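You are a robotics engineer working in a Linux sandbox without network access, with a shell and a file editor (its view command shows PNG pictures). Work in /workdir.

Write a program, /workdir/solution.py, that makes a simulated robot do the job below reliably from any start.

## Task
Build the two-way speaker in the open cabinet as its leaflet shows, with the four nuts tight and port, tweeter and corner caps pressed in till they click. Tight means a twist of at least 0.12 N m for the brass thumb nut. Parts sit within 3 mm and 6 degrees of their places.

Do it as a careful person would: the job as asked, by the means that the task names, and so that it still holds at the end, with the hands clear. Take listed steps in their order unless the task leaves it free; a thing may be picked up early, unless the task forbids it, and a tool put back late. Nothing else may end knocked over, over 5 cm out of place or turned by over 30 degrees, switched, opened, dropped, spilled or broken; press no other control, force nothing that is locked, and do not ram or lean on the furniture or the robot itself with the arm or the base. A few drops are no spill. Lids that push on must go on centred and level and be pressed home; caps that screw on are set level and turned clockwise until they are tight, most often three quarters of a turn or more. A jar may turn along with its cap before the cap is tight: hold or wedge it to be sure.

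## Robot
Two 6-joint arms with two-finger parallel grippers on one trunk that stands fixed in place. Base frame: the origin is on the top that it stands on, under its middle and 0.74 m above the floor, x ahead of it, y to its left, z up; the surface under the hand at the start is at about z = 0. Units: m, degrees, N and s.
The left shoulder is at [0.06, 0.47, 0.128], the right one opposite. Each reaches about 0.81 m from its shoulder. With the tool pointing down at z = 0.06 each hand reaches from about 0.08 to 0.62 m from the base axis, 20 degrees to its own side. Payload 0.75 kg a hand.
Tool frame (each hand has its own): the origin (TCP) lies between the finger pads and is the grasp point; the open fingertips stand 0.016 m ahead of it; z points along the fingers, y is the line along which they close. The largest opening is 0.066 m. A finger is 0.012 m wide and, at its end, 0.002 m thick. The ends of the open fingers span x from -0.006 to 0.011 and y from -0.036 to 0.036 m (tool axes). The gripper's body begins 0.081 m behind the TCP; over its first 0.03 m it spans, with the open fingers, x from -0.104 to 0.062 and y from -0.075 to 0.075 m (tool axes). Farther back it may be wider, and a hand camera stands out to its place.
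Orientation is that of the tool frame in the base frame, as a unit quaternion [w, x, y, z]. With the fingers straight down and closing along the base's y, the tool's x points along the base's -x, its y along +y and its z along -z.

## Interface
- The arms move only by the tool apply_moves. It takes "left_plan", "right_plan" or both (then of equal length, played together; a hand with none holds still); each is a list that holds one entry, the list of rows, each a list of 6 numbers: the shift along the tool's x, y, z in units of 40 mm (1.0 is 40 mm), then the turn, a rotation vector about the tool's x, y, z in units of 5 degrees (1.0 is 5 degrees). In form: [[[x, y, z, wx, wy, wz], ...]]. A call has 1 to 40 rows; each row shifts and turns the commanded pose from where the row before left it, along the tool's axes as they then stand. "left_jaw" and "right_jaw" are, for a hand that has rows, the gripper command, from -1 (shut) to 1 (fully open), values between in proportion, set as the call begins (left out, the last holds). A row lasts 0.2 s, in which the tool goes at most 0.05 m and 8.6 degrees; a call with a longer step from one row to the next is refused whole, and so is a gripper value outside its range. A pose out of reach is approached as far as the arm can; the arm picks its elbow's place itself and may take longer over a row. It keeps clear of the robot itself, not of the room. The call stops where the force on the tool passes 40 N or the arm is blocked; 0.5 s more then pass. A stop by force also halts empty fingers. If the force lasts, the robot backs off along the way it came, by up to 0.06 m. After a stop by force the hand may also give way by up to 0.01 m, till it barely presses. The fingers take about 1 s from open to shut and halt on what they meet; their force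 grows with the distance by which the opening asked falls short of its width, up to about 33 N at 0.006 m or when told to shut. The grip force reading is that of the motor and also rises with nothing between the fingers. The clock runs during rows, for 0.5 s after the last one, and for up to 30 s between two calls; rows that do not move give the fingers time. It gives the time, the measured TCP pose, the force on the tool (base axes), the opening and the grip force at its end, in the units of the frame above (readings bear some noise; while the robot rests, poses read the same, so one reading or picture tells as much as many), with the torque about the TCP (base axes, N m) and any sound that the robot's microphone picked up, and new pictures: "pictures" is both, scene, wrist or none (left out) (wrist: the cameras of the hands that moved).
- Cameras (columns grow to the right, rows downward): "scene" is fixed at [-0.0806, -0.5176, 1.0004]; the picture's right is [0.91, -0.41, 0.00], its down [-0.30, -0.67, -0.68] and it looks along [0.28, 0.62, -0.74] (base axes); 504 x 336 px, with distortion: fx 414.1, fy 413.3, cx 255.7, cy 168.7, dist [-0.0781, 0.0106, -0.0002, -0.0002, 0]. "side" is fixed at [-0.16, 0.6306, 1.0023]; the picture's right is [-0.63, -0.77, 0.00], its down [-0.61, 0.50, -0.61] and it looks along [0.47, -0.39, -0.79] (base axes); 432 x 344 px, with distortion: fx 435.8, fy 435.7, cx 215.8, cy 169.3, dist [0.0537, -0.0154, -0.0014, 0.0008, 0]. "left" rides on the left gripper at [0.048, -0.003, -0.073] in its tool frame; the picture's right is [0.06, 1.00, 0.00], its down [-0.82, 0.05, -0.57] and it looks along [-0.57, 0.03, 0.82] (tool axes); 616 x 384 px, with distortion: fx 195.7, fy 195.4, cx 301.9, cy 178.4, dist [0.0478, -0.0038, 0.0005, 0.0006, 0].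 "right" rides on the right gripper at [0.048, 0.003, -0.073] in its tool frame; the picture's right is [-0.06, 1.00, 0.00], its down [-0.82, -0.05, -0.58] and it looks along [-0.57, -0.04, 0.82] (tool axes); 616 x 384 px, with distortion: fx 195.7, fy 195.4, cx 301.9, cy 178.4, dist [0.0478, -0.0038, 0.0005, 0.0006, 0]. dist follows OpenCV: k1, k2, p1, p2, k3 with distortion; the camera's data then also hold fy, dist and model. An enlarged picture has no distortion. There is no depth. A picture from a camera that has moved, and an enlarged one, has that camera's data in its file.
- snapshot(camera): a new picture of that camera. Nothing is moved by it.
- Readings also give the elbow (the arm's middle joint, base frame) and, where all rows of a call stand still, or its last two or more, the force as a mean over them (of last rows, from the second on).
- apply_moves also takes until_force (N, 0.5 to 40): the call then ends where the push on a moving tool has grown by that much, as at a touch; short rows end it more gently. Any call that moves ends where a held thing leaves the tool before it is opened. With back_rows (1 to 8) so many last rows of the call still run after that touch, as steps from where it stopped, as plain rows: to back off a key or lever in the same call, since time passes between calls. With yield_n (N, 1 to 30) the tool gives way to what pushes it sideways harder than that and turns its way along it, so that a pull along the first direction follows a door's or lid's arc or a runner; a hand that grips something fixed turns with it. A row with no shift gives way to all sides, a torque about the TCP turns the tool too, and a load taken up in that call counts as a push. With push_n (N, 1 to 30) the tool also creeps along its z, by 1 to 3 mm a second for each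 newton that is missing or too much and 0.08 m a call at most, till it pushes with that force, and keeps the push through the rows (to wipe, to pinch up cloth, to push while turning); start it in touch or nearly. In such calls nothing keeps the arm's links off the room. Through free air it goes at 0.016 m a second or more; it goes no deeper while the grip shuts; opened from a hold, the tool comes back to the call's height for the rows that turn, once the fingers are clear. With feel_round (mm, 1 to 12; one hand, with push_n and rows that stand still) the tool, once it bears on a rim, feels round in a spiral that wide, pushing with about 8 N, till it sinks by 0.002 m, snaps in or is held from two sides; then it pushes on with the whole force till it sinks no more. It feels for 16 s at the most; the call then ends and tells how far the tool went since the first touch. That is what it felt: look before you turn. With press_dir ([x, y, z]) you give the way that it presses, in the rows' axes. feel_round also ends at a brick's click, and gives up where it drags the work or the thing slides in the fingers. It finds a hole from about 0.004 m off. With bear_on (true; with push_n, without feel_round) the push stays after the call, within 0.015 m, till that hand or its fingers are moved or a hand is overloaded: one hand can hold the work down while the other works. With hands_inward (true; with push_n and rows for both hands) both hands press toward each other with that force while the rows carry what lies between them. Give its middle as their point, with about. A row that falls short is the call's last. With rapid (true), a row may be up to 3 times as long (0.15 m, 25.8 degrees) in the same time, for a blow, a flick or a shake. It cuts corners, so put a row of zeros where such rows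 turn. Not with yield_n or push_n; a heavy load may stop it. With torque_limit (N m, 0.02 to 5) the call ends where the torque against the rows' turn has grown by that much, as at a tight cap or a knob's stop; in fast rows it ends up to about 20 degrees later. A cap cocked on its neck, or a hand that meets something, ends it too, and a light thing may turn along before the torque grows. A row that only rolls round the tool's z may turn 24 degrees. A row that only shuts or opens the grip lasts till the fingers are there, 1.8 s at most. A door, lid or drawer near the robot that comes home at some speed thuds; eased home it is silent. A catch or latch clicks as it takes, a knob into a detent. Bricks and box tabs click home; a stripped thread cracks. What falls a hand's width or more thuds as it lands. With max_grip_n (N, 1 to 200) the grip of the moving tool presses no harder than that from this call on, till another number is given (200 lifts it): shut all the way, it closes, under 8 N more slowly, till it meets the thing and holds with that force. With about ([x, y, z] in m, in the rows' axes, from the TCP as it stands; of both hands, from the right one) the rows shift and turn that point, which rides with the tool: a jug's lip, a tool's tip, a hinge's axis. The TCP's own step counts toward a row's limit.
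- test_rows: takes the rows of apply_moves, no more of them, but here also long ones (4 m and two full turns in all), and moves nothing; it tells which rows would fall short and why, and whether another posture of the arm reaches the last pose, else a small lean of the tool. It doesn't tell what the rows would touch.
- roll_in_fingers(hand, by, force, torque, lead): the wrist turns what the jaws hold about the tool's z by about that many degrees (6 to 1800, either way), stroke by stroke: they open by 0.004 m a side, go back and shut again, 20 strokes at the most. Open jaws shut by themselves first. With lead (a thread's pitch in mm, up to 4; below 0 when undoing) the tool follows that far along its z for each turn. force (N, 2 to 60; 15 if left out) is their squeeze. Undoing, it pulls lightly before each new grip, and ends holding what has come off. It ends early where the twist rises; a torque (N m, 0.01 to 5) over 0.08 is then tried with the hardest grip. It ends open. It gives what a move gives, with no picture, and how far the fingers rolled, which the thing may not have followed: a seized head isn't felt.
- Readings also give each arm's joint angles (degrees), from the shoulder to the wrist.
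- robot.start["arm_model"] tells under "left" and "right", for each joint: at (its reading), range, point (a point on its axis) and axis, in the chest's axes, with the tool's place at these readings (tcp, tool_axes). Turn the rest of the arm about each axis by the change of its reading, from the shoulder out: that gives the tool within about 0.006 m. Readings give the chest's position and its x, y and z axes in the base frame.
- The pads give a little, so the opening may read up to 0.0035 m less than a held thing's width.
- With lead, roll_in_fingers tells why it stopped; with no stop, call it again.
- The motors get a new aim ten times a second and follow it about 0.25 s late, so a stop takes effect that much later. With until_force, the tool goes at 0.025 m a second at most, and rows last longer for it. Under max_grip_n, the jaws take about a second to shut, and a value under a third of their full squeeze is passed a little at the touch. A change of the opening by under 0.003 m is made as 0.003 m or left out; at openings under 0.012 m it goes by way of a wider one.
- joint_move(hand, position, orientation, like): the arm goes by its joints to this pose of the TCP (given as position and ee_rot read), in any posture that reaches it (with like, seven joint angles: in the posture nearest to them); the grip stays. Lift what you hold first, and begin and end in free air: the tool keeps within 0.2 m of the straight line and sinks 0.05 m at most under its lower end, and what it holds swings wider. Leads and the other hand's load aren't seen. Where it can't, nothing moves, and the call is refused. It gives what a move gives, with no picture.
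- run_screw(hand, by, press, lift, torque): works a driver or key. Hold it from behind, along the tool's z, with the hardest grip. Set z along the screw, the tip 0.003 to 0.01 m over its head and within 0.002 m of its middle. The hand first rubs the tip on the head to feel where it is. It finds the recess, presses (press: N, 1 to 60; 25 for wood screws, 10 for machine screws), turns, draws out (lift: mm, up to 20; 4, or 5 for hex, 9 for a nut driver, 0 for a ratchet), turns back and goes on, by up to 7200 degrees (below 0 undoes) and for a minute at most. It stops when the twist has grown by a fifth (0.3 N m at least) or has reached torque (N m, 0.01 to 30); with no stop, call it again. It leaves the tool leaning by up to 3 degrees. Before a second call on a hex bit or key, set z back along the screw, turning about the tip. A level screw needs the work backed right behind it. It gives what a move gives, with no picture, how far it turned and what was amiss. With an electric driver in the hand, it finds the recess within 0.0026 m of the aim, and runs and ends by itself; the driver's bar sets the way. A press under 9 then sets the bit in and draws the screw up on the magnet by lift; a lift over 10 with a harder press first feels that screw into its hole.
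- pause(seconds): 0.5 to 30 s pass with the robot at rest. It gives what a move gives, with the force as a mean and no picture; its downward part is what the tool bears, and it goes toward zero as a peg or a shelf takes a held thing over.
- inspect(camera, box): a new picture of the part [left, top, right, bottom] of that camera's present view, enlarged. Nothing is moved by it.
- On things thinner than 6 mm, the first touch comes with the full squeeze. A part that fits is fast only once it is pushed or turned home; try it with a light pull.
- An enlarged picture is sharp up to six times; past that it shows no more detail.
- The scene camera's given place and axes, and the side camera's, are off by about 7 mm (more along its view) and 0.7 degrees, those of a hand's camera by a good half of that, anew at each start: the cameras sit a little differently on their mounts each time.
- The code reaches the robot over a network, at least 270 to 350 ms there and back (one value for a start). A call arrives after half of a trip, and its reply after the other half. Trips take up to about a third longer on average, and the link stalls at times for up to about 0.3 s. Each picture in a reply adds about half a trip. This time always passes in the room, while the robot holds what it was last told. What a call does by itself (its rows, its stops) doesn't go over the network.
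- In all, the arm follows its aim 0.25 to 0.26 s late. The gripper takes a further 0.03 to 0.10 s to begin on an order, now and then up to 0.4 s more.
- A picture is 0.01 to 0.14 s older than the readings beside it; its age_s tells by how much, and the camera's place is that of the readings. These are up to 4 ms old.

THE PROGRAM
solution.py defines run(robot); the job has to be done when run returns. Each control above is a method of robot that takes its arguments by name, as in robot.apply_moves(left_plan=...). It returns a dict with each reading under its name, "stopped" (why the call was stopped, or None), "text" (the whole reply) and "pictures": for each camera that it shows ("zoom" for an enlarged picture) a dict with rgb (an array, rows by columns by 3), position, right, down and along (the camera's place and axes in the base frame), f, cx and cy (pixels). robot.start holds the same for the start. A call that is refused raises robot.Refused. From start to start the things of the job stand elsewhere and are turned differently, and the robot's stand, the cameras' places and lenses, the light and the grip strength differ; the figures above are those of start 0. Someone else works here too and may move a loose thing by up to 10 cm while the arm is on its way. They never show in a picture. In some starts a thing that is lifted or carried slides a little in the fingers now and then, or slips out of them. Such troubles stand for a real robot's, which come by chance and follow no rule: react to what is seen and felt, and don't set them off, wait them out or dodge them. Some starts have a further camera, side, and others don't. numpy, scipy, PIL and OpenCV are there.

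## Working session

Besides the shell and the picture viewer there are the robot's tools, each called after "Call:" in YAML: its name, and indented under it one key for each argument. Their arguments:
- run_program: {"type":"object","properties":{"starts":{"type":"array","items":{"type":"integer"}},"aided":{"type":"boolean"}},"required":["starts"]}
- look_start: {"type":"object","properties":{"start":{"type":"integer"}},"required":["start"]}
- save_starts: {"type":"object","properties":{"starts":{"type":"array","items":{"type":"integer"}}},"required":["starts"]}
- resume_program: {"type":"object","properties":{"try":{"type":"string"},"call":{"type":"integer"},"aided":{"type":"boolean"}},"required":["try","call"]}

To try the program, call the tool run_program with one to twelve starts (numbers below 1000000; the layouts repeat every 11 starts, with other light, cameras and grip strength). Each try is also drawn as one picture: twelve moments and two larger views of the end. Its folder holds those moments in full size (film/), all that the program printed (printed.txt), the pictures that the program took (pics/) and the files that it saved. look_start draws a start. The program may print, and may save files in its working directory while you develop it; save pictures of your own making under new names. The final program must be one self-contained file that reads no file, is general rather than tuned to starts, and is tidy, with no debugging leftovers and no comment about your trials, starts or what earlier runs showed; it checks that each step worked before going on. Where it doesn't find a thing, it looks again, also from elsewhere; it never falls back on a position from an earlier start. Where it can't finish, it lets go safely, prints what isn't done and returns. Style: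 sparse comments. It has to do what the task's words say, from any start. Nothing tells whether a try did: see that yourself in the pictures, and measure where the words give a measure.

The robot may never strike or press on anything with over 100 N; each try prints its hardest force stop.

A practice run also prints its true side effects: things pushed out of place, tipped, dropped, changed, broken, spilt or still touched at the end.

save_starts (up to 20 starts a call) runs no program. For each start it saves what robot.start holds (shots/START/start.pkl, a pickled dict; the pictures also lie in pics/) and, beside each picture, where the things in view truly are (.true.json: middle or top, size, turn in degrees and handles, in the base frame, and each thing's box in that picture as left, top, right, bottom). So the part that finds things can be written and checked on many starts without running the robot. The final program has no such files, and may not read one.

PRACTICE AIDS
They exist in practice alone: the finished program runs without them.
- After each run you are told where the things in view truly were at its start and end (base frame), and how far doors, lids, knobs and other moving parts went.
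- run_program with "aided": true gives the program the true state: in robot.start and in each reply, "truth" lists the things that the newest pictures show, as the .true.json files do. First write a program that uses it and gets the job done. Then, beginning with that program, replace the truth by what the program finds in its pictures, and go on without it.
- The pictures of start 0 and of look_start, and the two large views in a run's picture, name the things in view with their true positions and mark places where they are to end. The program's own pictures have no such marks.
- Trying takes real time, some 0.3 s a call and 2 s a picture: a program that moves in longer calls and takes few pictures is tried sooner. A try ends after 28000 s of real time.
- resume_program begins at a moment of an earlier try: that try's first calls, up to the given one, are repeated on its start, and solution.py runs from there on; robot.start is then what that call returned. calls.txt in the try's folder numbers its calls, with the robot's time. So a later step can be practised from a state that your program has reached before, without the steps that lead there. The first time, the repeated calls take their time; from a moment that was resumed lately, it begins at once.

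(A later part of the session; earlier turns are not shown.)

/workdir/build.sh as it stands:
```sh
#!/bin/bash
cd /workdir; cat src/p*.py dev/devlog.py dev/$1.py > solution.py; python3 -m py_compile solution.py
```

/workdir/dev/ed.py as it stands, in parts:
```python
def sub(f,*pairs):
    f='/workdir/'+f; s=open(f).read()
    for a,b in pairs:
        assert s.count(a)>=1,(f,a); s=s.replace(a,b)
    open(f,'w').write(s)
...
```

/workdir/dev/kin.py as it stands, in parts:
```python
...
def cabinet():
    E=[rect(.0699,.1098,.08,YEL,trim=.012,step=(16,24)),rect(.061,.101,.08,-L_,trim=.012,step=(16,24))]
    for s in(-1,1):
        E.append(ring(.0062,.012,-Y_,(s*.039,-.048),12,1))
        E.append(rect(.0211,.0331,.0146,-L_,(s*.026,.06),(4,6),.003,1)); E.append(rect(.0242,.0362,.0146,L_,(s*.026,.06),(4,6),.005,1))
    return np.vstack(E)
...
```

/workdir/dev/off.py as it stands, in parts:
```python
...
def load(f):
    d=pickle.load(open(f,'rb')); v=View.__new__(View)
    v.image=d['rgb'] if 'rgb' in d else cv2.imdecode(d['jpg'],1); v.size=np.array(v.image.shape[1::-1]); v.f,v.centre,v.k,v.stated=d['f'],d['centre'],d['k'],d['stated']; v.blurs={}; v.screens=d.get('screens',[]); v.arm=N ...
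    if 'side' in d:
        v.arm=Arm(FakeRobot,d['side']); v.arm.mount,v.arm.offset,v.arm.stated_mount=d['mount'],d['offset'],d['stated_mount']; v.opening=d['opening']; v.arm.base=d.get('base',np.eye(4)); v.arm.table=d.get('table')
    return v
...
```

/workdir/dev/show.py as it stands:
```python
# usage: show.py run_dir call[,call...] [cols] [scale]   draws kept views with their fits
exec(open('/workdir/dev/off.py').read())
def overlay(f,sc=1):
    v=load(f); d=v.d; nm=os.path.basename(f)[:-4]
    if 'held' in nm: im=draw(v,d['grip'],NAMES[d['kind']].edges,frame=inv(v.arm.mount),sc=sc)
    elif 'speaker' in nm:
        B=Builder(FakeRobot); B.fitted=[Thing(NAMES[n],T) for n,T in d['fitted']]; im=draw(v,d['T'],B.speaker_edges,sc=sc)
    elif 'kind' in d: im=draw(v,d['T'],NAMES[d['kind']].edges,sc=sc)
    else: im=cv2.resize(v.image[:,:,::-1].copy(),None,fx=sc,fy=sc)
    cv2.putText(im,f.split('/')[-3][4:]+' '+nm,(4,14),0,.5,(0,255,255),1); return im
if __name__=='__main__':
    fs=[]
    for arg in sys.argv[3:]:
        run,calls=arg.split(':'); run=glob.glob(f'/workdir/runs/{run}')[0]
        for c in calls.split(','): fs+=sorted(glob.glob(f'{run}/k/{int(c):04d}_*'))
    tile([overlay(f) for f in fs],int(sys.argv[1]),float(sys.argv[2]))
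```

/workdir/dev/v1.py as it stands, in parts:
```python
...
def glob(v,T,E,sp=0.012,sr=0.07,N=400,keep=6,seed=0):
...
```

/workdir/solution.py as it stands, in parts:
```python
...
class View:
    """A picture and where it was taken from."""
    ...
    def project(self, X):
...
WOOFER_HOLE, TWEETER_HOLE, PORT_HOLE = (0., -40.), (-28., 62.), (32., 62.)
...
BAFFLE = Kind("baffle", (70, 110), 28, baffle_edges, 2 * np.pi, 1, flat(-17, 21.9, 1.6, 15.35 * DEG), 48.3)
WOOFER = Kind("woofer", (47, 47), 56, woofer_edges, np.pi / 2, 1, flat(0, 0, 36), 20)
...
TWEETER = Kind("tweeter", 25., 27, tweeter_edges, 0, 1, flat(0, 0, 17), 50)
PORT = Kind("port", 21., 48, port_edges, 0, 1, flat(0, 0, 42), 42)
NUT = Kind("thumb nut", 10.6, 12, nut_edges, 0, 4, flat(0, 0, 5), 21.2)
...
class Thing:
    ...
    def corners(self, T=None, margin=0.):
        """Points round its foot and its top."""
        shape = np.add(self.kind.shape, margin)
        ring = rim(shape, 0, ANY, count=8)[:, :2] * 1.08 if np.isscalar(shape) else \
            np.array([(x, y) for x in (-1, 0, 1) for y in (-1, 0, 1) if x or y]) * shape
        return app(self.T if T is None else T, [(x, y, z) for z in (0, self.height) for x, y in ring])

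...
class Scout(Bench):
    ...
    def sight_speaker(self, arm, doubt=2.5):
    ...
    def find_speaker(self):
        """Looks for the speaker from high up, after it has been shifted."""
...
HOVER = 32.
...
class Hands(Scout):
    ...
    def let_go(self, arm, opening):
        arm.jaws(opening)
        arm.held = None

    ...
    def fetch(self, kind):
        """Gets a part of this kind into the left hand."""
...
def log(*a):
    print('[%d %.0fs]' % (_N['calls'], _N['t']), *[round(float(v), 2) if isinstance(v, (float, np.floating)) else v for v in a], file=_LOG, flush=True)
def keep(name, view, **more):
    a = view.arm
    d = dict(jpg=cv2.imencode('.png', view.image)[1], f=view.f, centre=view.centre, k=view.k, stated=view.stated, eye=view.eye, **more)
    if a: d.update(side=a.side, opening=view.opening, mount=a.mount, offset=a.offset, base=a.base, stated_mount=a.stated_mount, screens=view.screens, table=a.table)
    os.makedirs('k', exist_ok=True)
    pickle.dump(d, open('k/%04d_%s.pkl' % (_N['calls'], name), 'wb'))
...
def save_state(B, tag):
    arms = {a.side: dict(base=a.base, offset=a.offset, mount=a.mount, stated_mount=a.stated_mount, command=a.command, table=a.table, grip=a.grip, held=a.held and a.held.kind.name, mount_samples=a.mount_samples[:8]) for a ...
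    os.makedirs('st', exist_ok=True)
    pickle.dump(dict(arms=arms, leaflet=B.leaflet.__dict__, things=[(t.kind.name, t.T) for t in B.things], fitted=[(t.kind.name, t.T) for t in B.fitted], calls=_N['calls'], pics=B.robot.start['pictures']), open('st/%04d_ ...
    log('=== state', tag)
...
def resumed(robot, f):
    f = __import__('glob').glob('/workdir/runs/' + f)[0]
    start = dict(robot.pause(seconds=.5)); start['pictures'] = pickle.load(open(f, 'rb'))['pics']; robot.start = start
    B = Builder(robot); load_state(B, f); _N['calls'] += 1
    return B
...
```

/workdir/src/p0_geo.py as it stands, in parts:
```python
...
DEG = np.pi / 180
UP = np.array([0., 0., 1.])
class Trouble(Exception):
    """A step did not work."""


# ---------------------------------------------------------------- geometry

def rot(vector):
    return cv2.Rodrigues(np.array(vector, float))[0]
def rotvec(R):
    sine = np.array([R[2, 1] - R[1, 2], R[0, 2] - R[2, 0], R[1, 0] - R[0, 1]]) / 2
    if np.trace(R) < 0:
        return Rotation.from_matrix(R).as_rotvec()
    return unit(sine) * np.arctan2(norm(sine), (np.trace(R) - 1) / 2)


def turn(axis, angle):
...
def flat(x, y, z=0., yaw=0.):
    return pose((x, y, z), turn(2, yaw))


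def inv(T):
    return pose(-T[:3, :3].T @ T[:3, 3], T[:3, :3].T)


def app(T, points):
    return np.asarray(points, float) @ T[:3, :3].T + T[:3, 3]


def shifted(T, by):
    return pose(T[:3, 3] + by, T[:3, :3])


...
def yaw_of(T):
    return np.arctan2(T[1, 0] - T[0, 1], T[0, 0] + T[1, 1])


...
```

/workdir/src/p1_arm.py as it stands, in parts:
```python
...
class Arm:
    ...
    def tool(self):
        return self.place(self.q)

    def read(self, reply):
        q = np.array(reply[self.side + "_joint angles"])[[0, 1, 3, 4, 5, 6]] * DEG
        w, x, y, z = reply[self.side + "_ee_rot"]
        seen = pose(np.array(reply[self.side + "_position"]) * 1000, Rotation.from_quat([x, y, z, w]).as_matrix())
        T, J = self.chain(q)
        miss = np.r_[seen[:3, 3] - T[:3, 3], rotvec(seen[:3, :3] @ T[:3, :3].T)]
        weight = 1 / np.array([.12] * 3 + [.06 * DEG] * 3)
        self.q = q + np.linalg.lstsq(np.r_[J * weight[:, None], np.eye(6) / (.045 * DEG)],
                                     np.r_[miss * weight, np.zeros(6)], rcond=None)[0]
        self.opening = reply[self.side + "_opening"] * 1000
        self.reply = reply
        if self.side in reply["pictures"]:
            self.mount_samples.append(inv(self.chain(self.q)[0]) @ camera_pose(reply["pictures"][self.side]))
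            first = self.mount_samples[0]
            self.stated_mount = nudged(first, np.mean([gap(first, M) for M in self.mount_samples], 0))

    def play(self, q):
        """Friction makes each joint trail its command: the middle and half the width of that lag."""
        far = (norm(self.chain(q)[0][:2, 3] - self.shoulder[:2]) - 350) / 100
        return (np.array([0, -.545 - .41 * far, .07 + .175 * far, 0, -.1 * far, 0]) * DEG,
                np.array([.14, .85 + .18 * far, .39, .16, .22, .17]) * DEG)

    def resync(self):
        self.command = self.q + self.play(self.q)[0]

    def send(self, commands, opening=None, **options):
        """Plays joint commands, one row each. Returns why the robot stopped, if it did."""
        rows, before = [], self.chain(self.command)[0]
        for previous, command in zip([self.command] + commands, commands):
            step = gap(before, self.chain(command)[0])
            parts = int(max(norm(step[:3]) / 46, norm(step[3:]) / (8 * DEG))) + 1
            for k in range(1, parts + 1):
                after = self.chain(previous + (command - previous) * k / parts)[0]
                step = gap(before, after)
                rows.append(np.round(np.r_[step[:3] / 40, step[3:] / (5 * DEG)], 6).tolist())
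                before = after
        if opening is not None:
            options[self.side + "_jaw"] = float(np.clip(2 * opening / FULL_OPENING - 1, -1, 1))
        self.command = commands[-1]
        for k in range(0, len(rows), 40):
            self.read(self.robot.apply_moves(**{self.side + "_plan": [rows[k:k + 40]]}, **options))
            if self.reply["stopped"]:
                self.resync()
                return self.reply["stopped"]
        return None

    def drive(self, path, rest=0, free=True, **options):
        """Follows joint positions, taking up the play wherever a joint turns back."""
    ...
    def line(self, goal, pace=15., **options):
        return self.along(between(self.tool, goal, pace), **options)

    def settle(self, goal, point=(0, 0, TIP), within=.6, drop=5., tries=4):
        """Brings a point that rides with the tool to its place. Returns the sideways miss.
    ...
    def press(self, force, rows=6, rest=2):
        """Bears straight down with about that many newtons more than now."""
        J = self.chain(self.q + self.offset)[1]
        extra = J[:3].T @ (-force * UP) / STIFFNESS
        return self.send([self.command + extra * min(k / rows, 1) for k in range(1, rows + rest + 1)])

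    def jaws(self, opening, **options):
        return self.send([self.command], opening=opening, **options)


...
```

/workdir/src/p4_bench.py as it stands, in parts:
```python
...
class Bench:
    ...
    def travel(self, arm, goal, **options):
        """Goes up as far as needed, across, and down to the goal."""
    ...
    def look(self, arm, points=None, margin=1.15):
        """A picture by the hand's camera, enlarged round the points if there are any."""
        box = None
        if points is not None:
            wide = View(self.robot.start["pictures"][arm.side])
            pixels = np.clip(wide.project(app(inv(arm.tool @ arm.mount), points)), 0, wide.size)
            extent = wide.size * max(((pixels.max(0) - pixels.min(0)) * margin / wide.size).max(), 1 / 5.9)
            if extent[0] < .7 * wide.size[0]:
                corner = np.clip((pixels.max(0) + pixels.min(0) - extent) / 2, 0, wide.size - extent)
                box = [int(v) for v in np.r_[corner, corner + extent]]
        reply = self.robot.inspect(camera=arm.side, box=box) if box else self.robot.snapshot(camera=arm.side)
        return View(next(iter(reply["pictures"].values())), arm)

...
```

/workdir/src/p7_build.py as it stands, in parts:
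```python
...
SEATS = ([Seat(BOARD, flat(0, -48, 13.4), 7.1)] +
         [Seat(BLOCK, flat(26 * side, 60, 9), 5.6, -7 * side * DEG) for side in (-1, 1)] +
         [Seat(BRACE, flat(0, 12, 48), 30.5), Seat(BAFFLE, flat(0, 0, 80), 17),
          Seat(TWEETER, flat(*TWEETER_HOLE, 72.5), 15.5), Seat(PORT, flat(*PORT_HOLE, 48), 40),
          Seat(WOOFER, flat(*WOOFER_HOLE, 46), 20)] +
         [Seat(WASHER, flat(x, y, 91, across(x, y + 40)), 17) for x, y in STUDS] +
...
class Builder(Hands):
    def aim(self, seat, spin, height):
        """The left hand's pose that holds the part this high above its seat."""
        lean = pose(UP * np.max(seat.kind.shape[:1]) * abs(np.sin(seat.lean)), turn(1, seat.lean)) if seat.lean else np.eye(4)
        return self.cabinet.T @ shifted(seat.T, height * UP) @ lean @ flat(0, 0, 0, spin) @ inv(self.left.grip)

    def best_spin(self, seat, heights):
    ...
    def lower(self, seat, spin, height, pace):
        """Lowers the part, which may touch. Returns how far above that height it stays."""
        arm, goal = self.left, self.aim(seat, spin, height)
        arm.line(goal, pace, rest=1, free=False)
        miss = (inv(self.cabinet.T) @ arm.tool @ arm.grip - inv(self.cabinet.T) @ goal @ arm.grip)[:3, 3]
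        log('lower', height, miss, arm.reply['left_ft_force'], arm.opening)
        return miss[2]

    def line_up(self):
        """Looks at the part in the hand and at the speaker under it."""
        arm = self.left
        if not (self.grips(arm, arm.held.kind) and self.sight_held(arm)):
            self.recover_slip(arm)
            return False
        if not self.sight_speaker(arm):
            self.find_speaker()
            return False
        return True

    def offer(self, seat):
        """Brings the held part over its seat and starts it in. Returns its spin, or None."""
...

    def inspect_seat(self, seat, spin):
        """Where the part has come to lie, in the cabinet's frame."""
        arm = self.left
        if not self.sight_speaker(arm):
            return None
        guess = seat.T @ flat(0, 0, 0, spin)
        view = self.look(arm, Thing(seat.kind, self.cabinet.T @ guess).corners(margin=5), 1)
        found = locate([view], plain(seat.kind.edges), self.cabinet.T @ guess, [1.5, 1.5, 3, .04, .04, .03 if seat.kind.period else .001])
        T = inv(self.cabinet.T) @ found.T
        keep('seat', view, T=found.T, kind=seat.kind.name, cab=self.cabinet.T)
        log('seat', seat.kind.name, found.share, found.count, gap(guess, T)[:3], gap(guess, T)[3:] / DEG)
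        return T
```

View /tmp/m.png

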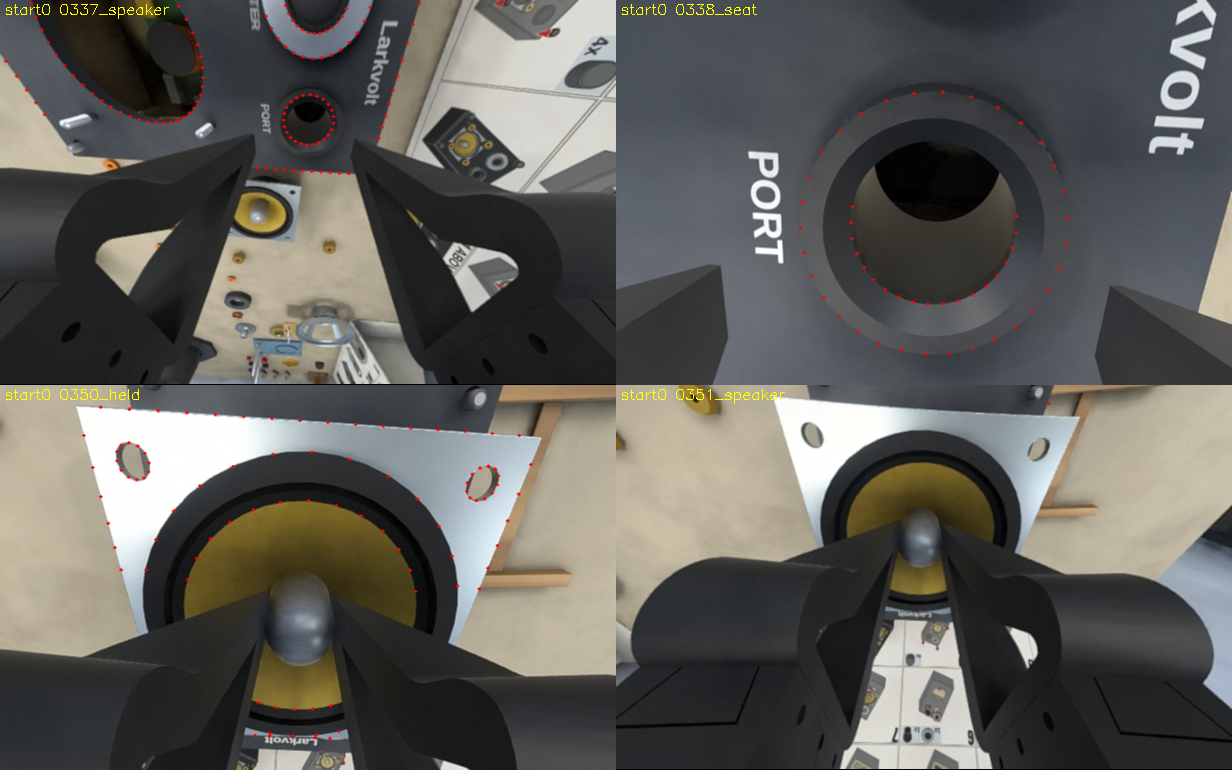

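View /workdir/runs/016_start0/film.png

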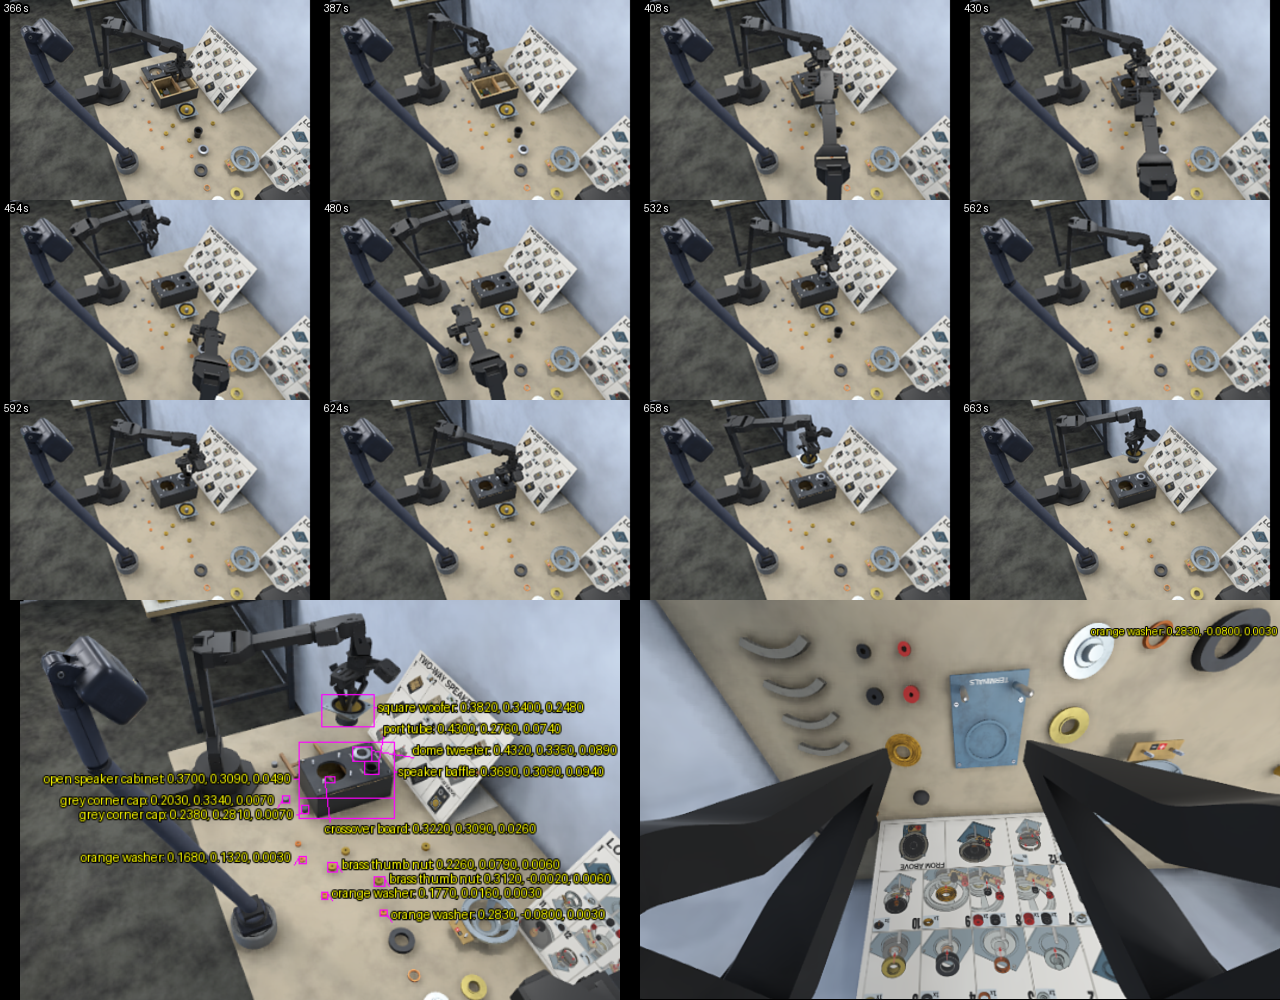

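```bash
cd /workdir && python3 -c "
import json,glob
f=sorted(glob.glob('shots/0/pics/*scene*.true.json'))[0]
d=json.load(open(f))
for t in (d if isinstance(d,list) else d.get('things',d)): print(t)
" | cut -c1-250 | grep -i -E "tweeter|port|cap|nut|woofer" | head; grep -n -E "press|lower|seat|snap|speaker" runs/015_start0/log.txt | tail -22 | cut -c1-200
```

```text
{'name': 'square woofer', 'centre': [0.373, 0.147, 0.028], 'size': [0.094, 0.094, 0.056], 'yaw': -95.0, 'tilt': 0, 'foot_top_z': [0.0, 0.056], 'box': [277, 170, 317, 200]}
{'name': 'port tube', 'centre': [0.363, 0.009, 0.024], 'size': [0.042, 0.042, 0.048], 'yaw': 180.0, 'tilt': 0, 'foot_top_z': [0.0, 0.048], 'box': [309, 213, 324, 233]}
{'name': 'dome tweeter', 'centre': [0.344, -0.078, 0.014], 'size': [0.05, 0.05, 0.027], 'yaw': 179.0, 'tilt': 0, 'foot_top_z': [0.0, 0.027], 'box': [316, 243, 334, 260]}
{'name': 'brass thumb nut', 'centre': [0.312, -0.002, 0.006], 'size': [0.021, 0.021, 0.012], 'yaw': 174.0, 'tilt': 0, 'foot_top_z': [0.0, 0.012], 'box': [297, 232, 306, 240]}
{'name': 'grey corner cap', 'centre': [0.203, 0.334, 0.007], 'size': [0.018, 0.018, 0.013], 'yaw': -37.0, 'tilt': 0, 'foot_top_z': [0.0, 0.013], 'box': [220, 164, 226, 170]}
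{'name': 'brass thumb nut', 'centre': [0.226, 0.079, 0.006], 'size': [0.021, 0.021, 0.012], 'yaw': -62.0, 'tilt': 0, 'foot_top_z': [0.0, 0.012], 'box': [258, 220, 266, 228]}
7:[226 433s] lower 12 [-1.5   0.25 -0.94] [-1.5, 0.5, -0.4] 47.6
8:[227 434s] lower 5 [-0.61  0.8   0.95] [1.0, -1.4, 2.1] 47.6
9:[228 436s] lower -2 [-0.52  0.78  2.12] [-0.7, 1.9, 7.9] 47.6
10:[229 438s] lower -3 [-0.43  0.91  2.98] [0.4, 2.4, 11.0] 47.6
11:[232 442s] speaker 0.75 67 [0.53 0.38 0.74] [-0.18 -0.14  0.32]
12:[233 442s] seat baffle 0.82 66 [-0.3   0.18 -0.26] [-0.05 -0.14 -0.14]
25:[270 515s] speaker 0.86 67 [ 0.11  0.11 -0.19] [-0.14  0.24 -0.05]
27:[274 519s] speaker 0.82 64 [ 0.12 -0.1  -0.1 ] [-0.1   0.12  0.04]
29:[287 542s] lower 10.5 [-0.87  0.24  0.61] [1.1, -0.3, 2.9] 48.4
30:[288 543s] lower 3.5 [-0.89 -0.11  1.21] [1.5, 0.1, 2.4] 48.4
31:[289 545s] lower -3 [-0.59  0.99  4.66] [3.2, 0.1, 16.7] 48.4
32:[290 548s]   ~ apply_moves {'heard': 'snap'}
33:[290 548s] press [-0.37  0.32  0.61] [5.0, -1.1, 15.9] 48.4
34:[291 550s] press [-0.38  0.28  0.52] [5.5, -2.0, 21.9] 48.4
35:[292 552s] press [-0.41  0.35  0.26] [7.2, -1.3, 29.3] 48.4
36:[293 555s] press [-0.35  0.45  0.09] [8.5, -2.5, 31.9] 48.4
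37:[294 557s] press [-0.6   0.52 -0.06] [5.6, -1.4, 34.4] 48.4
38:[298 562s] speaker 0.75 126 [-0.59 -3.94  0.5 ] [ 0.05 -0.06  0.02]
39:[299 562s] seat tweeter 0.91 67 [-0.15  0.2   0.82] [ 0.08 -0.45  0.  ]
46:[312 586s] speaker 0.85 70 [-0.23  0.46 -0.4 ] [ 0.18 -0.01 -0.22]
53:    else: spin=B.offer(seat)
```

```bash
cd /workdir && grep -n -E "tweeter" runs/015_start0/log.txt | cut -c1-200; grep -o "dome tweeter middle[^;]*" -r runs/015_start0/*.txt | head; ls runs/015_start0 runs/016_start0; python3 dev/show.py 2 1 015_start0:269,299,298
```

```text
14:[236 452s] sight tweeter 0.99 72 [0.65 1.06 0.08]
15:[246 468s] take tweeter right spin 45.0 pitch 0.0 room 33.87 miss 0.21 high 1.23
17:[250 473s] held tweeter 0.99 66 [-0.03  0.05 -1.12] [-0.1  -0.09 -0.  ]
18:[252 478s] held tweeter 1.0 67 [ 0.04  0.01 -0.05] [ 0.05 -0.03 -0.  ]
19:[254 482s] set down tweeter [111.05  69.86  -0.73]
20:[259 496s] sight tweeter 0.99 73 [-1.23  0.16 -0.36]
21:[263 504s] take tweeter left spin 180.0 pitch 0.0 room 9.49 miss 0.13 high -0.14
23:[267 508s] held tweeter 1.0 68 [0.14 0.15 0.77] [ 0.02 -0.24 -0.  ]
24:[269 515s] held tweeter 0.96 65 [0.01 0.01 0.11] [ 0.01 -0.16 -0.  ]
26:[273 519s] held tweeter 0.93 63 [ 0.05 -0.05  0.  ] [-0.11 -0.06 -0.  ]
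39:[299 562s] seat tweeter 0.91 67 [-0.15  0.2   0.82] [ 0.08 -0.45  0.  ]
40:[299 562s] === state tweeter
runs/015_start0:
calls.txt
film
film.png
k
log.txt
pics
printed.txt
solution.py
st

runs/016_start0:
calls.txt
film
film.png
k
log.txt
pics
printed.txt
solution.py
st
```

View /tmp/m.png

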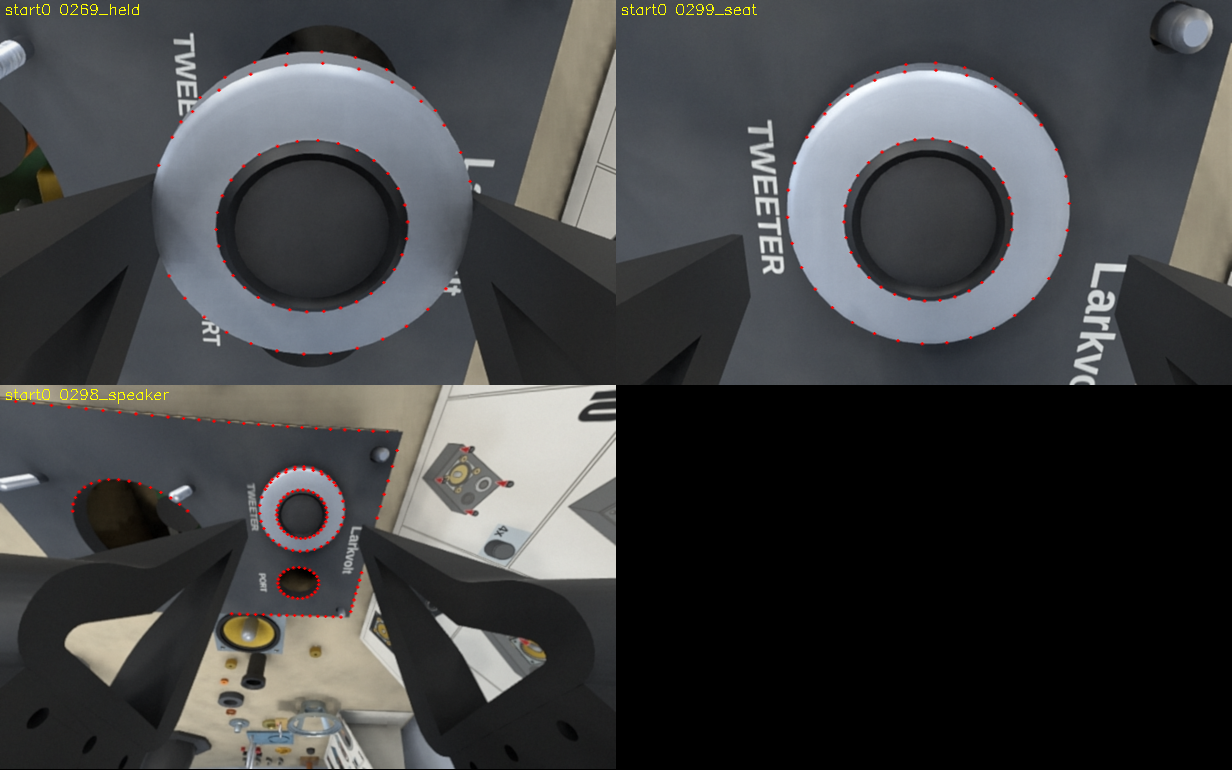

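```bash
cd /workdir && python3 - <<'E'
exec(open('dev/off.py').read())
for f in sorted(glob.glob('runs/01[456]*start0/st/*')):
    d=pickle.load(open(f,'rb')); T=d['things'][0][1]; print(f,T[:3,3],rotvec(T[:3,:3]@turn(2,-yaw_of(T)))/DEG,[(n,t[:3,3]) for n,t in d['fitted'][-1:]])
for f in sorted(glob.glob('runs/01[56]*start0/k/*speaker*')):
    T=load(f).d['T']; print(f[-20:],T[:3,3],rotvec(T[:3,:3]@turn(2,-yaw_of(T)))/DEG, app(T,(0,0,88)),app(T,(-28,62,88)))
E
```

```text
runs/014_start0/st/0057_survey.pkl [372.09 308.24   0.  ] [0. 0. 0.] []
runs/014_start0/st/0086_crossover.pkl [372.39 307.9    0.04] [-0.13 -0.21  0.  ] [('crossover', array([  0., -48.,  12.]))]
runs/014_start0/st/0122_block.pkl [372.42 308.8    0.34] [-0.05 -0.12  0.  ] [('damping block', array([-26. ,  60. ,   8.5]))]
runs/014_start0/st/0157_block.pkl [372.81 308.22   0.28] [-0.22 -0.16 -0.  ] [('damping block', array([26. , 60. ,  8.5]))]
runs/014_start0/st/0192_brace.pkl [373.24 307.58   0.19] [-0.05 -0.27  0.  ] [('brace', array([ 0. , 12. ,  8.5]))]
runs/015_start0/st/0233_baffle.pkl [373.59 307.04   0.93] [-0.19 -0.09  0.  ] [('baffle', array([ 0.,  0., 80.]))]
runs/015_start0/st/0299_tweeter.pkl [369.67 307.48   1.17] [ 0.12  0.1  -0.  ] [('tweeter', array([-28. ,  62. ,  72.5]))]
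runs/016_start0/st/0338_port.pkl [362.59 311.9    1.16] [ 0.19 -0.11  0.  ] [('port', array([32.06, 62.26, 49.69]))]
0/k/0232_speaker.pkl [373.59 307.04   0.93] [-0.19 -0.09  0.  ] [373.46 307.33  88.93] [436.04 334.01  88.94]
0/k/0270_speaker.pkl [373.7  306.92   0.75] [ 0.06  0.05 -0.  ] [373.78 306.84  88.75] [436.38 333.46  88.72]
0/k/0274_speaker.pkl [373.59 306.81   0.65] [ 0.18  0.15 -0.  ] [373.82 306.54  88.65] [436.41 333.2   88.57]
0/k/0298_speaker.pkl [369.67 307.48   1.17] [ 0.12  0.1  -0.  ] [369.83 307.3   89.17] [432.4  333.99  89.11]
0/k/0312_speaker.pkl [370.13 307.71   0.76] [ 0.1  -0.08 -0.  ] [370.01 307.55  88.76] [432.69 333.99  88.9 ]
0/k/0316_speaker.pkl [370.03 307.73   0.9 ] [ 0.14 -0.1   0.  ] [369.88 307.52  88.9 ] [432.6  333.88  89.07]
0/k/0320_speaker.pkl [369.99 307.96   1.05] [ 0.15 -0.22  0.  ] [369.66 307.73  89.05] [432.38 334.06  89.36]
0/k/0337_speaker.pkl [362.59 311.9    1.16] [ 0.19 -0.11  0.  ] [362.43 311.61  89.16] [425.22 337.77  89.36]
0/k/0351_speaker.pkl [362.59 311.9    1.16] [ 0.19 -0.11  0.  ] [362.43 311.61  89.16] [425.22 337.77  89.36]
```

```bash
cd /workdir && cat dev/ed.py && python3 - <<'E'
exec(open('dev/ed.py').read())
sub('src/p0_geo.py',('''    """A step did not work."""
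''','''    """A step did not work."""


class Slipped(Trouble):
    """A part has left the fingers."""
'''))
sub('src/p1_arm.py',('''        self.reply = reply
''','''        self.reply = reply
        self.sounds += str(reply.get("heard") or "")
'''),('''                self.resync()
                return self.reply["stopped"]
''','''                self.resync()
                if self.held and "left the tool" in self.reply["stopped"]:
                    raise Slipped(f"the {self.held.kind.name} slipped out of the fingers")
                return self.reply["stopped"]
'''),('''    def jaws(self, opening, **options):''','''    def relax(self):
        """Takes the load off whatever the hand bears on."""
        neutral = self.q + self.play(self.q)[0]
        self.send([self.command + (neutral - self.command) * k / 3 for k in (1, 2, 3)])

    def jaws(self, opening, **options):'''))
sub('src/p4_bench.py',('''        box = None
        if points is not None:
            wide = View(self.robot.start["pictures"][arm.side])
            pixels = np.clip(wide.project(app(inv(arm.tool @ arm.mount), points)), 0, wide.size)
''','''        camera, box = arm.side if arm else "scene", None
        if points is not None:
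            wide = View(self.robot.start["pictures"][camera])
            pixels = np.clip(wide.project(app(inv(arm.tool @ arm.mount if arm else wide.eye), points)), 0, wide.size)
'''),('''self.robot.inspect(camera=arm.side, box=box) if box else self.robot.snapshot(camera=arm.side)''','''self.robot.inspect(camera=camera, box=box) if box else self.robot.snapshot(camera=camera)'''),
('''"""A picture by the hand's camera, enlarged''','''"""A picture by the hand's camera (by the fixed one if there is no arm), enlarged'''))
sub('src/p7_build.py',('flat(*TWEETER_HOLE, 72.5), 15.5','flat(*TWEETER_HOLE, 73.5), 14.5'),
('''        if not self.sight_speaker(arm):
            self.find_speaker()
''','''        if arm.held.kind in (BAFFLE, WOOFER):
            keep('scene', self.look(None, self.cabinet.corners(margin=25), 1), cab=self.cabinet.T, fitted=[(t.kind.name, t.T) for t in self.fitted])
        elif not self.sight_speaker(arm):
            self.find_speaker()
'''),
('''    def inspect_seat(self''','''    def sink(self, seat, spin):
        """Lowers a part that has started in. Returns how far above its seat it stays."""
        height, lag = seat.entry - 5, 0
        while height > -1 and lag < 4.5:
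            height = max(height - 12, -1)
            lag = self.lower(seat, spin, height, 2.5)
        return height + lag

    def press_home(self):
        """Presses harder and harder till there is a click."""
        arm = self.left
        for step in range(8):
            if "snap" in arm.sounds or "click" in arm.sounds or arm.press(5, 3, 1):
                break
            log('press', app(inv(self.cabinet.T), (arm.tool @ arm.grip)[:3, 3]), arm.reply['left_ft_force'], arm.opening)
        return "snap" in arm.sounds or "click" in arm.sounds

    def inspect_seat(self'''))
E
cat > dev/e9.py <<'E'
def scene(B):
    keep('scene', B.look(None, B.cabinet.corners(margin=25), 1), cab=B.cabinet.T, fitted=[(t.kind.name, t.T) for t in B.fitted])
def main(robot):
    B=resumed(robot,'015_start0/st/0299*'); a=B.left; B.fitted[-1].T[2,3]=73.5
    for seat in SEATS[6:13]:
        scene(B)
        B.fetch(seat.kind)
        if seat.kind is NUT:
            spin=B.best_spin(seat,(0,25)); B.travel(a,B.aim(seat,spin,23)); B.line_up(); a.settle(B.aim(seat,spin,13.5),a.grip[:3,3],.6); log('grip',a.grip[:3,3],spin)
            save_state(B,'nuthover')
            for h in(10,8,6,4,2):
                if B.lower(seat,spin,h,1.)>2.5: break
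            save_state(B,'nutdown')
            for k in range(3):
                r=robot.roll_in_fingers(hand='left',by=360,force=15,lead=1.); a.read(r); a.resync(); log(r['text'][:400].replace('\n',' ')); log((inv(B.cabinet.T)@a.tool@a.grip-seat.T)[:3,3],a.q/DEG,a.opening)
                B.inspect_seat(seat,0)
            return
        a.sounds=''
        spin=B.offer(seat)
        log('sunk',B.sink(seat,spin))
        if seat.kind in(TWEETER,PORT): log('click',B.press_home())
        a.relax()
        B.let_go(a,min(a.opening+8,66))
        a.line(shifted(a.tool,UP*HOVER),8,rest=1)
        T=B.inspect_seat(seat,spin); B.fitted.append(Thing(seat.kind,T)); save_state(B,seat.kind.name.split()[-1])
E
./build.sh e9 && python3 -c "import ast;ast.parse(open('solution.py').read())"
```

```text
def sub(f,*pairs):
    f='/workdir/'+f; s=open(f).read()
    for a,b in pairs:
        assert s.count(a)>=1,(f,a); s=s.replace(a,b)
    open(f,'w').write(s)
def span(f,a,b,new):
    f='/workdir/'+f; s=open(f).read(); i=s.index(a); j=s.index(b,i+1) if b else len(s)
    open(f,'w').write(s[:i]+new+s[j:])
```

Call:
resume_program:
  try: "runs/015_start0"
  call: 299

```text
start 0: the program ran to its end; ended at 1035 s after 212 calls; force stops 0; side effects: none; picture: runs/017_start0/film.png
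truly, at the start (base frame, m): open speaker cabinet middle [0.378, 0.306, 0.049], turned -92.0 degrees; crossover board middle [0.084, 0.141, 0.013], turned 17.0 degrees; wooden brace middle [0.478, 0.625, 0.015], turned -180.0 degrees; damping block middle [0.257, 0.179, 0.015], turned 60.0 degrees; damping block middle [0.483, 0.115, 0.015], turned -120.0 degrees; speaker baffle middle [0.395, 0.513, 0.022], turned -92.0 degrees; square woofer middle [0.373, 0.147, 0.028], turned -95.0 degrees; orange washer middle [0.178, 0.181, 0.003], turned -175.0 degrees; orange washer middle [0.283, -0.08, 0.003], turned -157.0 degrees; orange washer middle [0.177, 0.016, 0.003], turned -62.0 degrees; orange washer middle [0.168, 0.132, 0.003], turned 95.0 degrees; port tube middle [0.363, 0.009, 0.024], turned 180.0 degrees; dome tweeter middle [0.344, -0.078, 0.014], turned 179.0 degrees; brass thumb nut middle [0.312, -0.002, 0.006], turned 174.0 degrees; grey corner cap middle [0.203, 0.334, 0.007], turned -37.0 degrees; brass thumb nut middle [0.226, 0.079, 0.006], turned -62.0 degrees
truly, at the end (base frame, m): open speaker cabinet middle [0.383, 0.305, 0.049], turned -91.0 degrees; speaker baffle middle [0.383, 0.305, 0.094], turned -91.0 degrees; square woofer middle [0.343, 0.305, 0.075], turned -91.0 degrees; orange washer middle [0.294, 0.36, 0.093], turned -92.0 degrees; orange washer middle [0.38, 0.267, 0.095], turned 114.0 degrees; orange washer middle [0.381, 0.342, 0.095], turned 59.0 degrees; orange washer middle [0.304, 0.268, 0.095], turned 35.0 degrees; port tube middle [0.444, 0.272, 0.073], turned 149.0 degrees; dome tweeter middle [0.445, 0.332, 0.089], turned -137.0 degrees; brass thumb nut middle [0.312, -0.002, 0.006], turned 174.0 degrees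; grey corner cap middle [0.203, 0.334, 0.007], turned -37.0 degrees; brass thumb nut middle [0.226, 0.079, 0.006], turned -62.0 degrees; grey corner cap middle [0.238, 0.281, 0.007], turned -145.0 degrees; brass thumb nut middle [0.305, 0.344, 0.105], turned 116.0 degrees; grey corner cap middle [0.148, 0.308, 0.007], turned -28.0 degrees; brass thumb nut middle [0.47, 0.039, 0.006], turned -173.0 degrees
```

```bash
cd /workdir && grep -v "  settle " runs/017_start0/log.txt | cut -c1-420
```

```text
[303 570s] sight port 0.87 48 [ 0.71 -0.69  0.45]
[307 577s] take port left spin 300.0 pitch 0.0 room 33.15 miss 0.62 high 0.01
[308 579s] shut 40.4 32.5
[311 582s] held port 0.96 50 [0.1  0.17 0.34] [0.04 0.09 0.  ]
[313 588s] held port 0.98 51 [-0.07 -0.01  0.08] [-0.    0.03  0.  ]
[314 588s] speaker 0.81 64 [-0.55  0.35 -0.2 ] [ 0.19  0.02 -0.27]
[317 591s] held port 0.98 51 [-0.01  0.    0.02] [0.01 0.   0.  ]
[318 591s] speaker 0.78 60 [ 0.12  0.19 -0.05] [ 0.07 -0.03 -0.04]
[321 597s] settled 0.51
[322 600s] lower 35 [ 0.41  0.3  -0.63] [0.8, -0.8, 3.6] 40.4
[323 602s] lower 23 [-0.09 -0.18 -0.51] [1.4, -1.9, 3.0] 40.4
[324 604s] lower 11 [ 0.36  0.67 -0.61] [0.9, -0.5, 3.6] 40.4
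[325 606s] lower -1 [0.56 1.01 2.27] [1.6, -1.4, 16.7] 40.4
[325 606s] sunk 1.27
[326 607s] press [32.88 63.25 48.97] [1.4, -0.9, 19.4] 40.4
[327 609s]   ~ apply_moves {'heard': 'snap'}
[327 609s] press [32.49 62.72 47.91] [3.2, -1.5, 18.1] 40.4
[327 609s] click True
[331 614s] speaker 0.62 59 [ 0.18 -0.29  0.46] [-0.11  0.12  0.01]
[332 614s] seat port 0.74 42 [-0.2   0.27  0.74] [-0.2   0.09  0.  ]
[332 614s] === state port
[335 622s] sight woofer 0.96 109 [-0.12 -0.3  -0.34]
[339 629s] take woofer left spin 270.0 pitch 0.0 room 22.43 miss 0.8 high -0.07
[340 631s] shut 19.2 33.5
[343 634s] held woofer 0.91 83 [ 0.37 -0.41  0.82] [-0.1  -0.33 -0.08]
[345 639s] held woofer 0.99 90 [-0.14 -0.01  0.01] [-0.05  0.17 -0.07]
[349 643s] held woofer 0.99 90 [-0.11  0.03  0.04] [ 0.04  0.17 -0.03]
[353 648s] settled 0.45
[354 651s] lower 15 [0.21 0.55 0.36] [0.9, 0.5, 1.1] 19.2
[355 653s] lower 3 [ 0.09 -0.09 -0.53] [1.1, 0.5, 0.8] 19.2
[356 654s] lower -1 [ 0.22 -0.14  0.76] [0.5, 0.3, 4.6] 19.2
[356 654s] sunk -0.24
[360 659s] speaker 0.65 95 [ 0.37 -1.77 -0.25] [ 0.17 -0.03  0.16]
[361 659s] seat woofer 0.92 98 [-0.01 -1.6   0.29] [ 0.25  0.09 -0.18]
[361 659s] === state woofer
[364 666s] sight washer 0.95 61 [ 0.22 -0.08  0.29]
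[368 673s] take washer left spin 300.0 pitch 0.0 room 23.12 miss 0.61 high -0.12
[369 674s] shut 14.6 32.8
[372 677s] held washer 0.95 36 [0.21 0.25 0.4 ] [-0.12  0.18  0.  ]
[374 683s] held washer 0.97 37 [-0.03  0.01  0.06] [-0.16 -0.07  0.  ]
[375 683s] speaker 0.75 67 [-0.32 -0.21 -0.16] [-0.03 -0.04  0.26]
[378 689s] settled 0.21
[379 691s] lower 12 [-0.35  0.77  1.95] [1.3, 1.5, 3.7] 14.6
[380 693s] lower 0 [-0.79  0.19  6.08] [-4.0, 3.4, 15.6] 14.8
[380 693s] sunk 6.08
[384 698s] speaker 0.68 89 [-1.38  6.08 -0.82] [-0.19 -0.14  0.49]
[385 698s] seat washer 0.36 23 [-0.58  0.97 -0.07] [-0.99 -0.22 -0.  ]
[385 698s] === state washer
[388 704s] sight washer 0.0 0 [0. 0. 0.]
[390 709s] identify washer [(2.92, array([167.,  58.]))]
[392 714s] sight washer 0.89 57 [ 0.4  -0.13  0.32]
[396 721s] take washer left spin 285.0 pitch 0.0 room 24.88 miss 0.86 high -0.15
[397 722s] shut 14.6 32.8
[400 725s] held washer 0.95 36 [0.07 0.22 0.87] [-0.23 -0.11  0.  ]
[402 731s] held washer 0.89 34 [-0.1  -0.04  0.12] [0.06 0.1  0.  ]
[403 731s] speaker 0.83 83 [-0.34 -0.73  0.49] [0.07 0.27 0.09]
[409 742s] settled 0.99
[410 744s] lower 12 [-0.39  0.72  1.03] [1.3, -0.4, 3.8] 14.6
[411 746s] lower 0 [-0.66  0.55  1.12] [1.9, -0.5, 4.0] 14.6
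[412 748s] lower -1 [-0.61  0.6   1.72] [0.2, 0.1, 8.6] 14.6
[412 748s] sunk 0.72
[416 752s] speaker 0.76 90 [-0.4   0.27  0.57] [ 0.1   0.17 -0.03]
[417 752s] seat washer 0.95 61 [-0.78  0.09  0.92] [ 0.18 -0.72 -0.  ]
[417 752s] === state washer
[420 759s] sight washer 0.91 58 [-0.15 -0.46  0.4 ]
[424 767s] take washer left spin 285.0 pitch 0.0 room 44.9 miss 0.4 high -0.73
[425 768s] shut 14.6 32.4
[428 771s] held washer 0.87 33 [0.   0.15 0.35] [-0.05  0.32 -0.  ]
[430 778s] held washer 0.92 35 [-0.06 -0.    0.15] [ 0.12 -0.   -0.  ]
[431 778s] speaker 0.86 107 [-0.21 -0.07 -0.38] [-0.2  -0.19  0.  ]
[437 789s] settled 0.76
[438 791s] lower 12 [0.26 0.72 1.72] [1.4, 0.3, 3.8] 14.6
[439 794s] lower 0 [0.15 0.92 0.63] [0.6, -0.1, 4.0] 14.6
[440 795s] lower -1 [0.21 0.98 1.59] [5.0, -2.7, 4.3] 14.6
[440 795s] sunk 0.59
[444 800s] speaker 0.87 126 [ 0.15 -0.16  0.17] [-0.08 -0.12 -0.  ]
[445 800s] seat washer 0.92 59 [ 0.53 -0.79  0.43] [ 0.03 -0.46  0.  ]
[445 800s] === state washer
[448 807s] sight washer 0.89 57 [ 0.9  -0.41  0.49]
[452 815s] take washer left spin 45.0 pitch 0.0 room 50.65 miss 0.97 high -0.53
[453 816s] shut 14.6 33.1
[456 819s] held washer 0.92 35 [0.02 0.12 0.55] [ 0.45  0.42 -0.  ]
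[458 826s] held washer 0.95 36 [-0.02  0.11  0.16] [-0.24  0.    0.  ]
[459 826s] speaker 0.91 127 [-0.05  0.26  0.13] [ 0.06  0.33 -0.19]
[462 832s] settled 0.69
[463 834s] lower 12 [0.03 0.57 3.52] [2.0, -0.4, 7.1] 14.6
[465 836s] held washer 0.97 37 [-0.05  0.05  0.08] [-0.29 -0.12  0.  ]
[466 836s] speaker 0.96 122 [-0.07 -0.04 -0.23] [-0.04  0.14  0.04]
[472 846s] settled 0.92
[473 849s] lower 12 [-0.75  0.77  0.45] [2.0, -0.2, 3.1] 14.6
[474 851s] lower 0 [-0.21  1.16  1.02] [1.7, 0.5, 8.4] 14.6
[475 852s] lower -1 [-0.13  1.16  2.02] [1.8, 1.6, 7.1] 14.6
[475 852s] sunk 1.02
[479 857s] speaker 0.83 131 [-0.15 -0.19  0.22] [ 0.04  0.1  -0.02]
[480 857s] seat washer 0.91 58 [0.27 0.9  1.13] [-0.34 -0.74 -0.  ]
[480 857s] === state washer
[483 863s] sight thumb nut 0.97 61 [ 0.41 -0.31 -0.02]
[487 870s] take thumb nut left spin 300.0 pitch 0.0 room 25.66 miss 0.95 high 0.17
[488 872s] shut 19.4 32.8
[491 874s] held thumb nut 1.0 41 [-1.61  0.26  0.23] [0.6  0.48 0.  ]
[493 880s] held thumb nut 1.0 41 [-0.07  0.03  0.13] [0.23 0.06 0.  ]
[494 880s] speaker 0.82 62 [ 0.52  0.51 -0.78] [-0.08 -0.16  0.04]
[497 886s] grip [ 1.33  0.29 20.82] 3.14
[497 886s] === state nuthover
[498 888s] lower 10 [0.97 0.54 0.27] [-0.1, -0.3, 3.8] 19.4
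[499 890s] lower 8 [0.08 0.72 1.03] [5.4, -1.2, 1.7] 19.4
[500 891s] lower 6 [0.05 0.43 0.18] [0.7, -0.4, 3.5] 19.4
[501 893s] lower 4 [-0.14  0.48  0.48] [1.2, 1.2, 4.1] 19.4
[502 895s] lower 2 [-0.17  0.41  2.28] [-0.1, 1.0, 14.7] 19.4
[502 895s] === state nutdown
[503 958s]   ~ roll_in_fingers {'fingers rolled': 360.0, 'strokes': 4}
[503 958s] time: 958.5 left_position: [0.3046, 0.3381, 0.1215] left_ee_rot: [0.01, 0.44, 0.898, -0.005] left_ft_force: [0.3, 0.5, 1.5] left_mean force: [-0.2, 0.82, 2.42] left_moment: [0.0, 0.02, 0.03] left_opening: 0.066 left_finger_force: 0.1 left_joint angles: [28.0, -12.0, 0.0, 124.0, 0.6, 66.8, -24.5] left_elbow: [0.0561, 0.4721, 0.4339] right_position: [0.3031, -0.4853, 0.2424] right_ee_rot: [-0.002, -
[503 958s] [3.05 2.23 3.48] [ 27.96 -12.02 124.03   0.58  66.83 -24.49] 66.0
[504 958s] speaker 0.75 155 [ 1.01 -0.85  0.36] [ 0.   -0.24  0.71]
[505 958s] seat thumb nut 0.97 61 [-0.89 -1.43  3.87] [ 0.35 -0.16 -0.  ]
[506 1003s]   ~ roll_in_fingers {'fingers rolled': 360.0, 'strokes': 4}
[506 1003s] time: 1003.0 left_position: [0.3052, 0.34, 0.1187] left_ee_rot: [0.001, 0.434, 0.901, -0.01] left_ft_force: [2.4, -0.8, 0.4] left_mean force: [1.97, -1.16, -0.31] left_moment: [-0.05, -0.05, -0.02] left_opening: 0.066 left_finger_force: 0.1 left_joint angles: [27.1, -11.2, 0.0, 123.9, 1.2, 67.2, -24.9] left_elbow: [0.0604, 0.4701, 0.4341] right_position: [0.303, -0.4853, 0.2424] right_ee_rot: [-0.
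[506 1003s] [-0.34  3.59  0.51] [ 27.1  -11.25 123.85   1.24  67.22 -24.87] 66.0
[507 1003s] speaker 0.74 156 [0.99 1.33 0.29] [-0.16  0.   -0.51]
[508 1003s] seat thumb nut 0.98 62 [-1.08 -1.12  2.7 ] [ 0.12 -0.13  0.  ]
[509 1034s]   ~ roll_in_fingers {'fingers rolled': 360.0, 'strokes': 4}
[509 1034s] time: 1033.8 left_position: [0.3056, 0.3401, 0.118] left_ee_rot: [0.002, 0.421, 0.907, -0.012] left_ft_force: [-4.3, 2.8, -2.3] left_mean force: [-3.9, 1.89, -2.25] left_moment: [-0.12, -0.15, 0.06] left_opening: 0.0318 left_finger_force: 0.2 left_joint angles: [26.9, -11.2, 0.0, 124.0, 1.6, 67.0, -23.6] left_elbow: [0.0604, 0.4701, 0.4341] right_position: [0.303, -0.4853, 0.2424] right_ee_rot: [-
[509 1034s] [-0.53  1.91 -0.63] [ 26.85 -11.22 123.95   1.56  66.98 -23.58] 31.8
[510 1034s] speaker 0.71 76 [-0.    0.22  0.11] [-0.07 -0.07  0.04]
[511 1034s] seat thumb nut 0.97 61 [-1.11 -1.24  1.8 ] [ 0.   -0.32 -0.  ]
```

```bash
cd /workdir && python3 dev/show.py 2 1 017_start0:360,361,374,375,384,385
```

```text
(no output)
```

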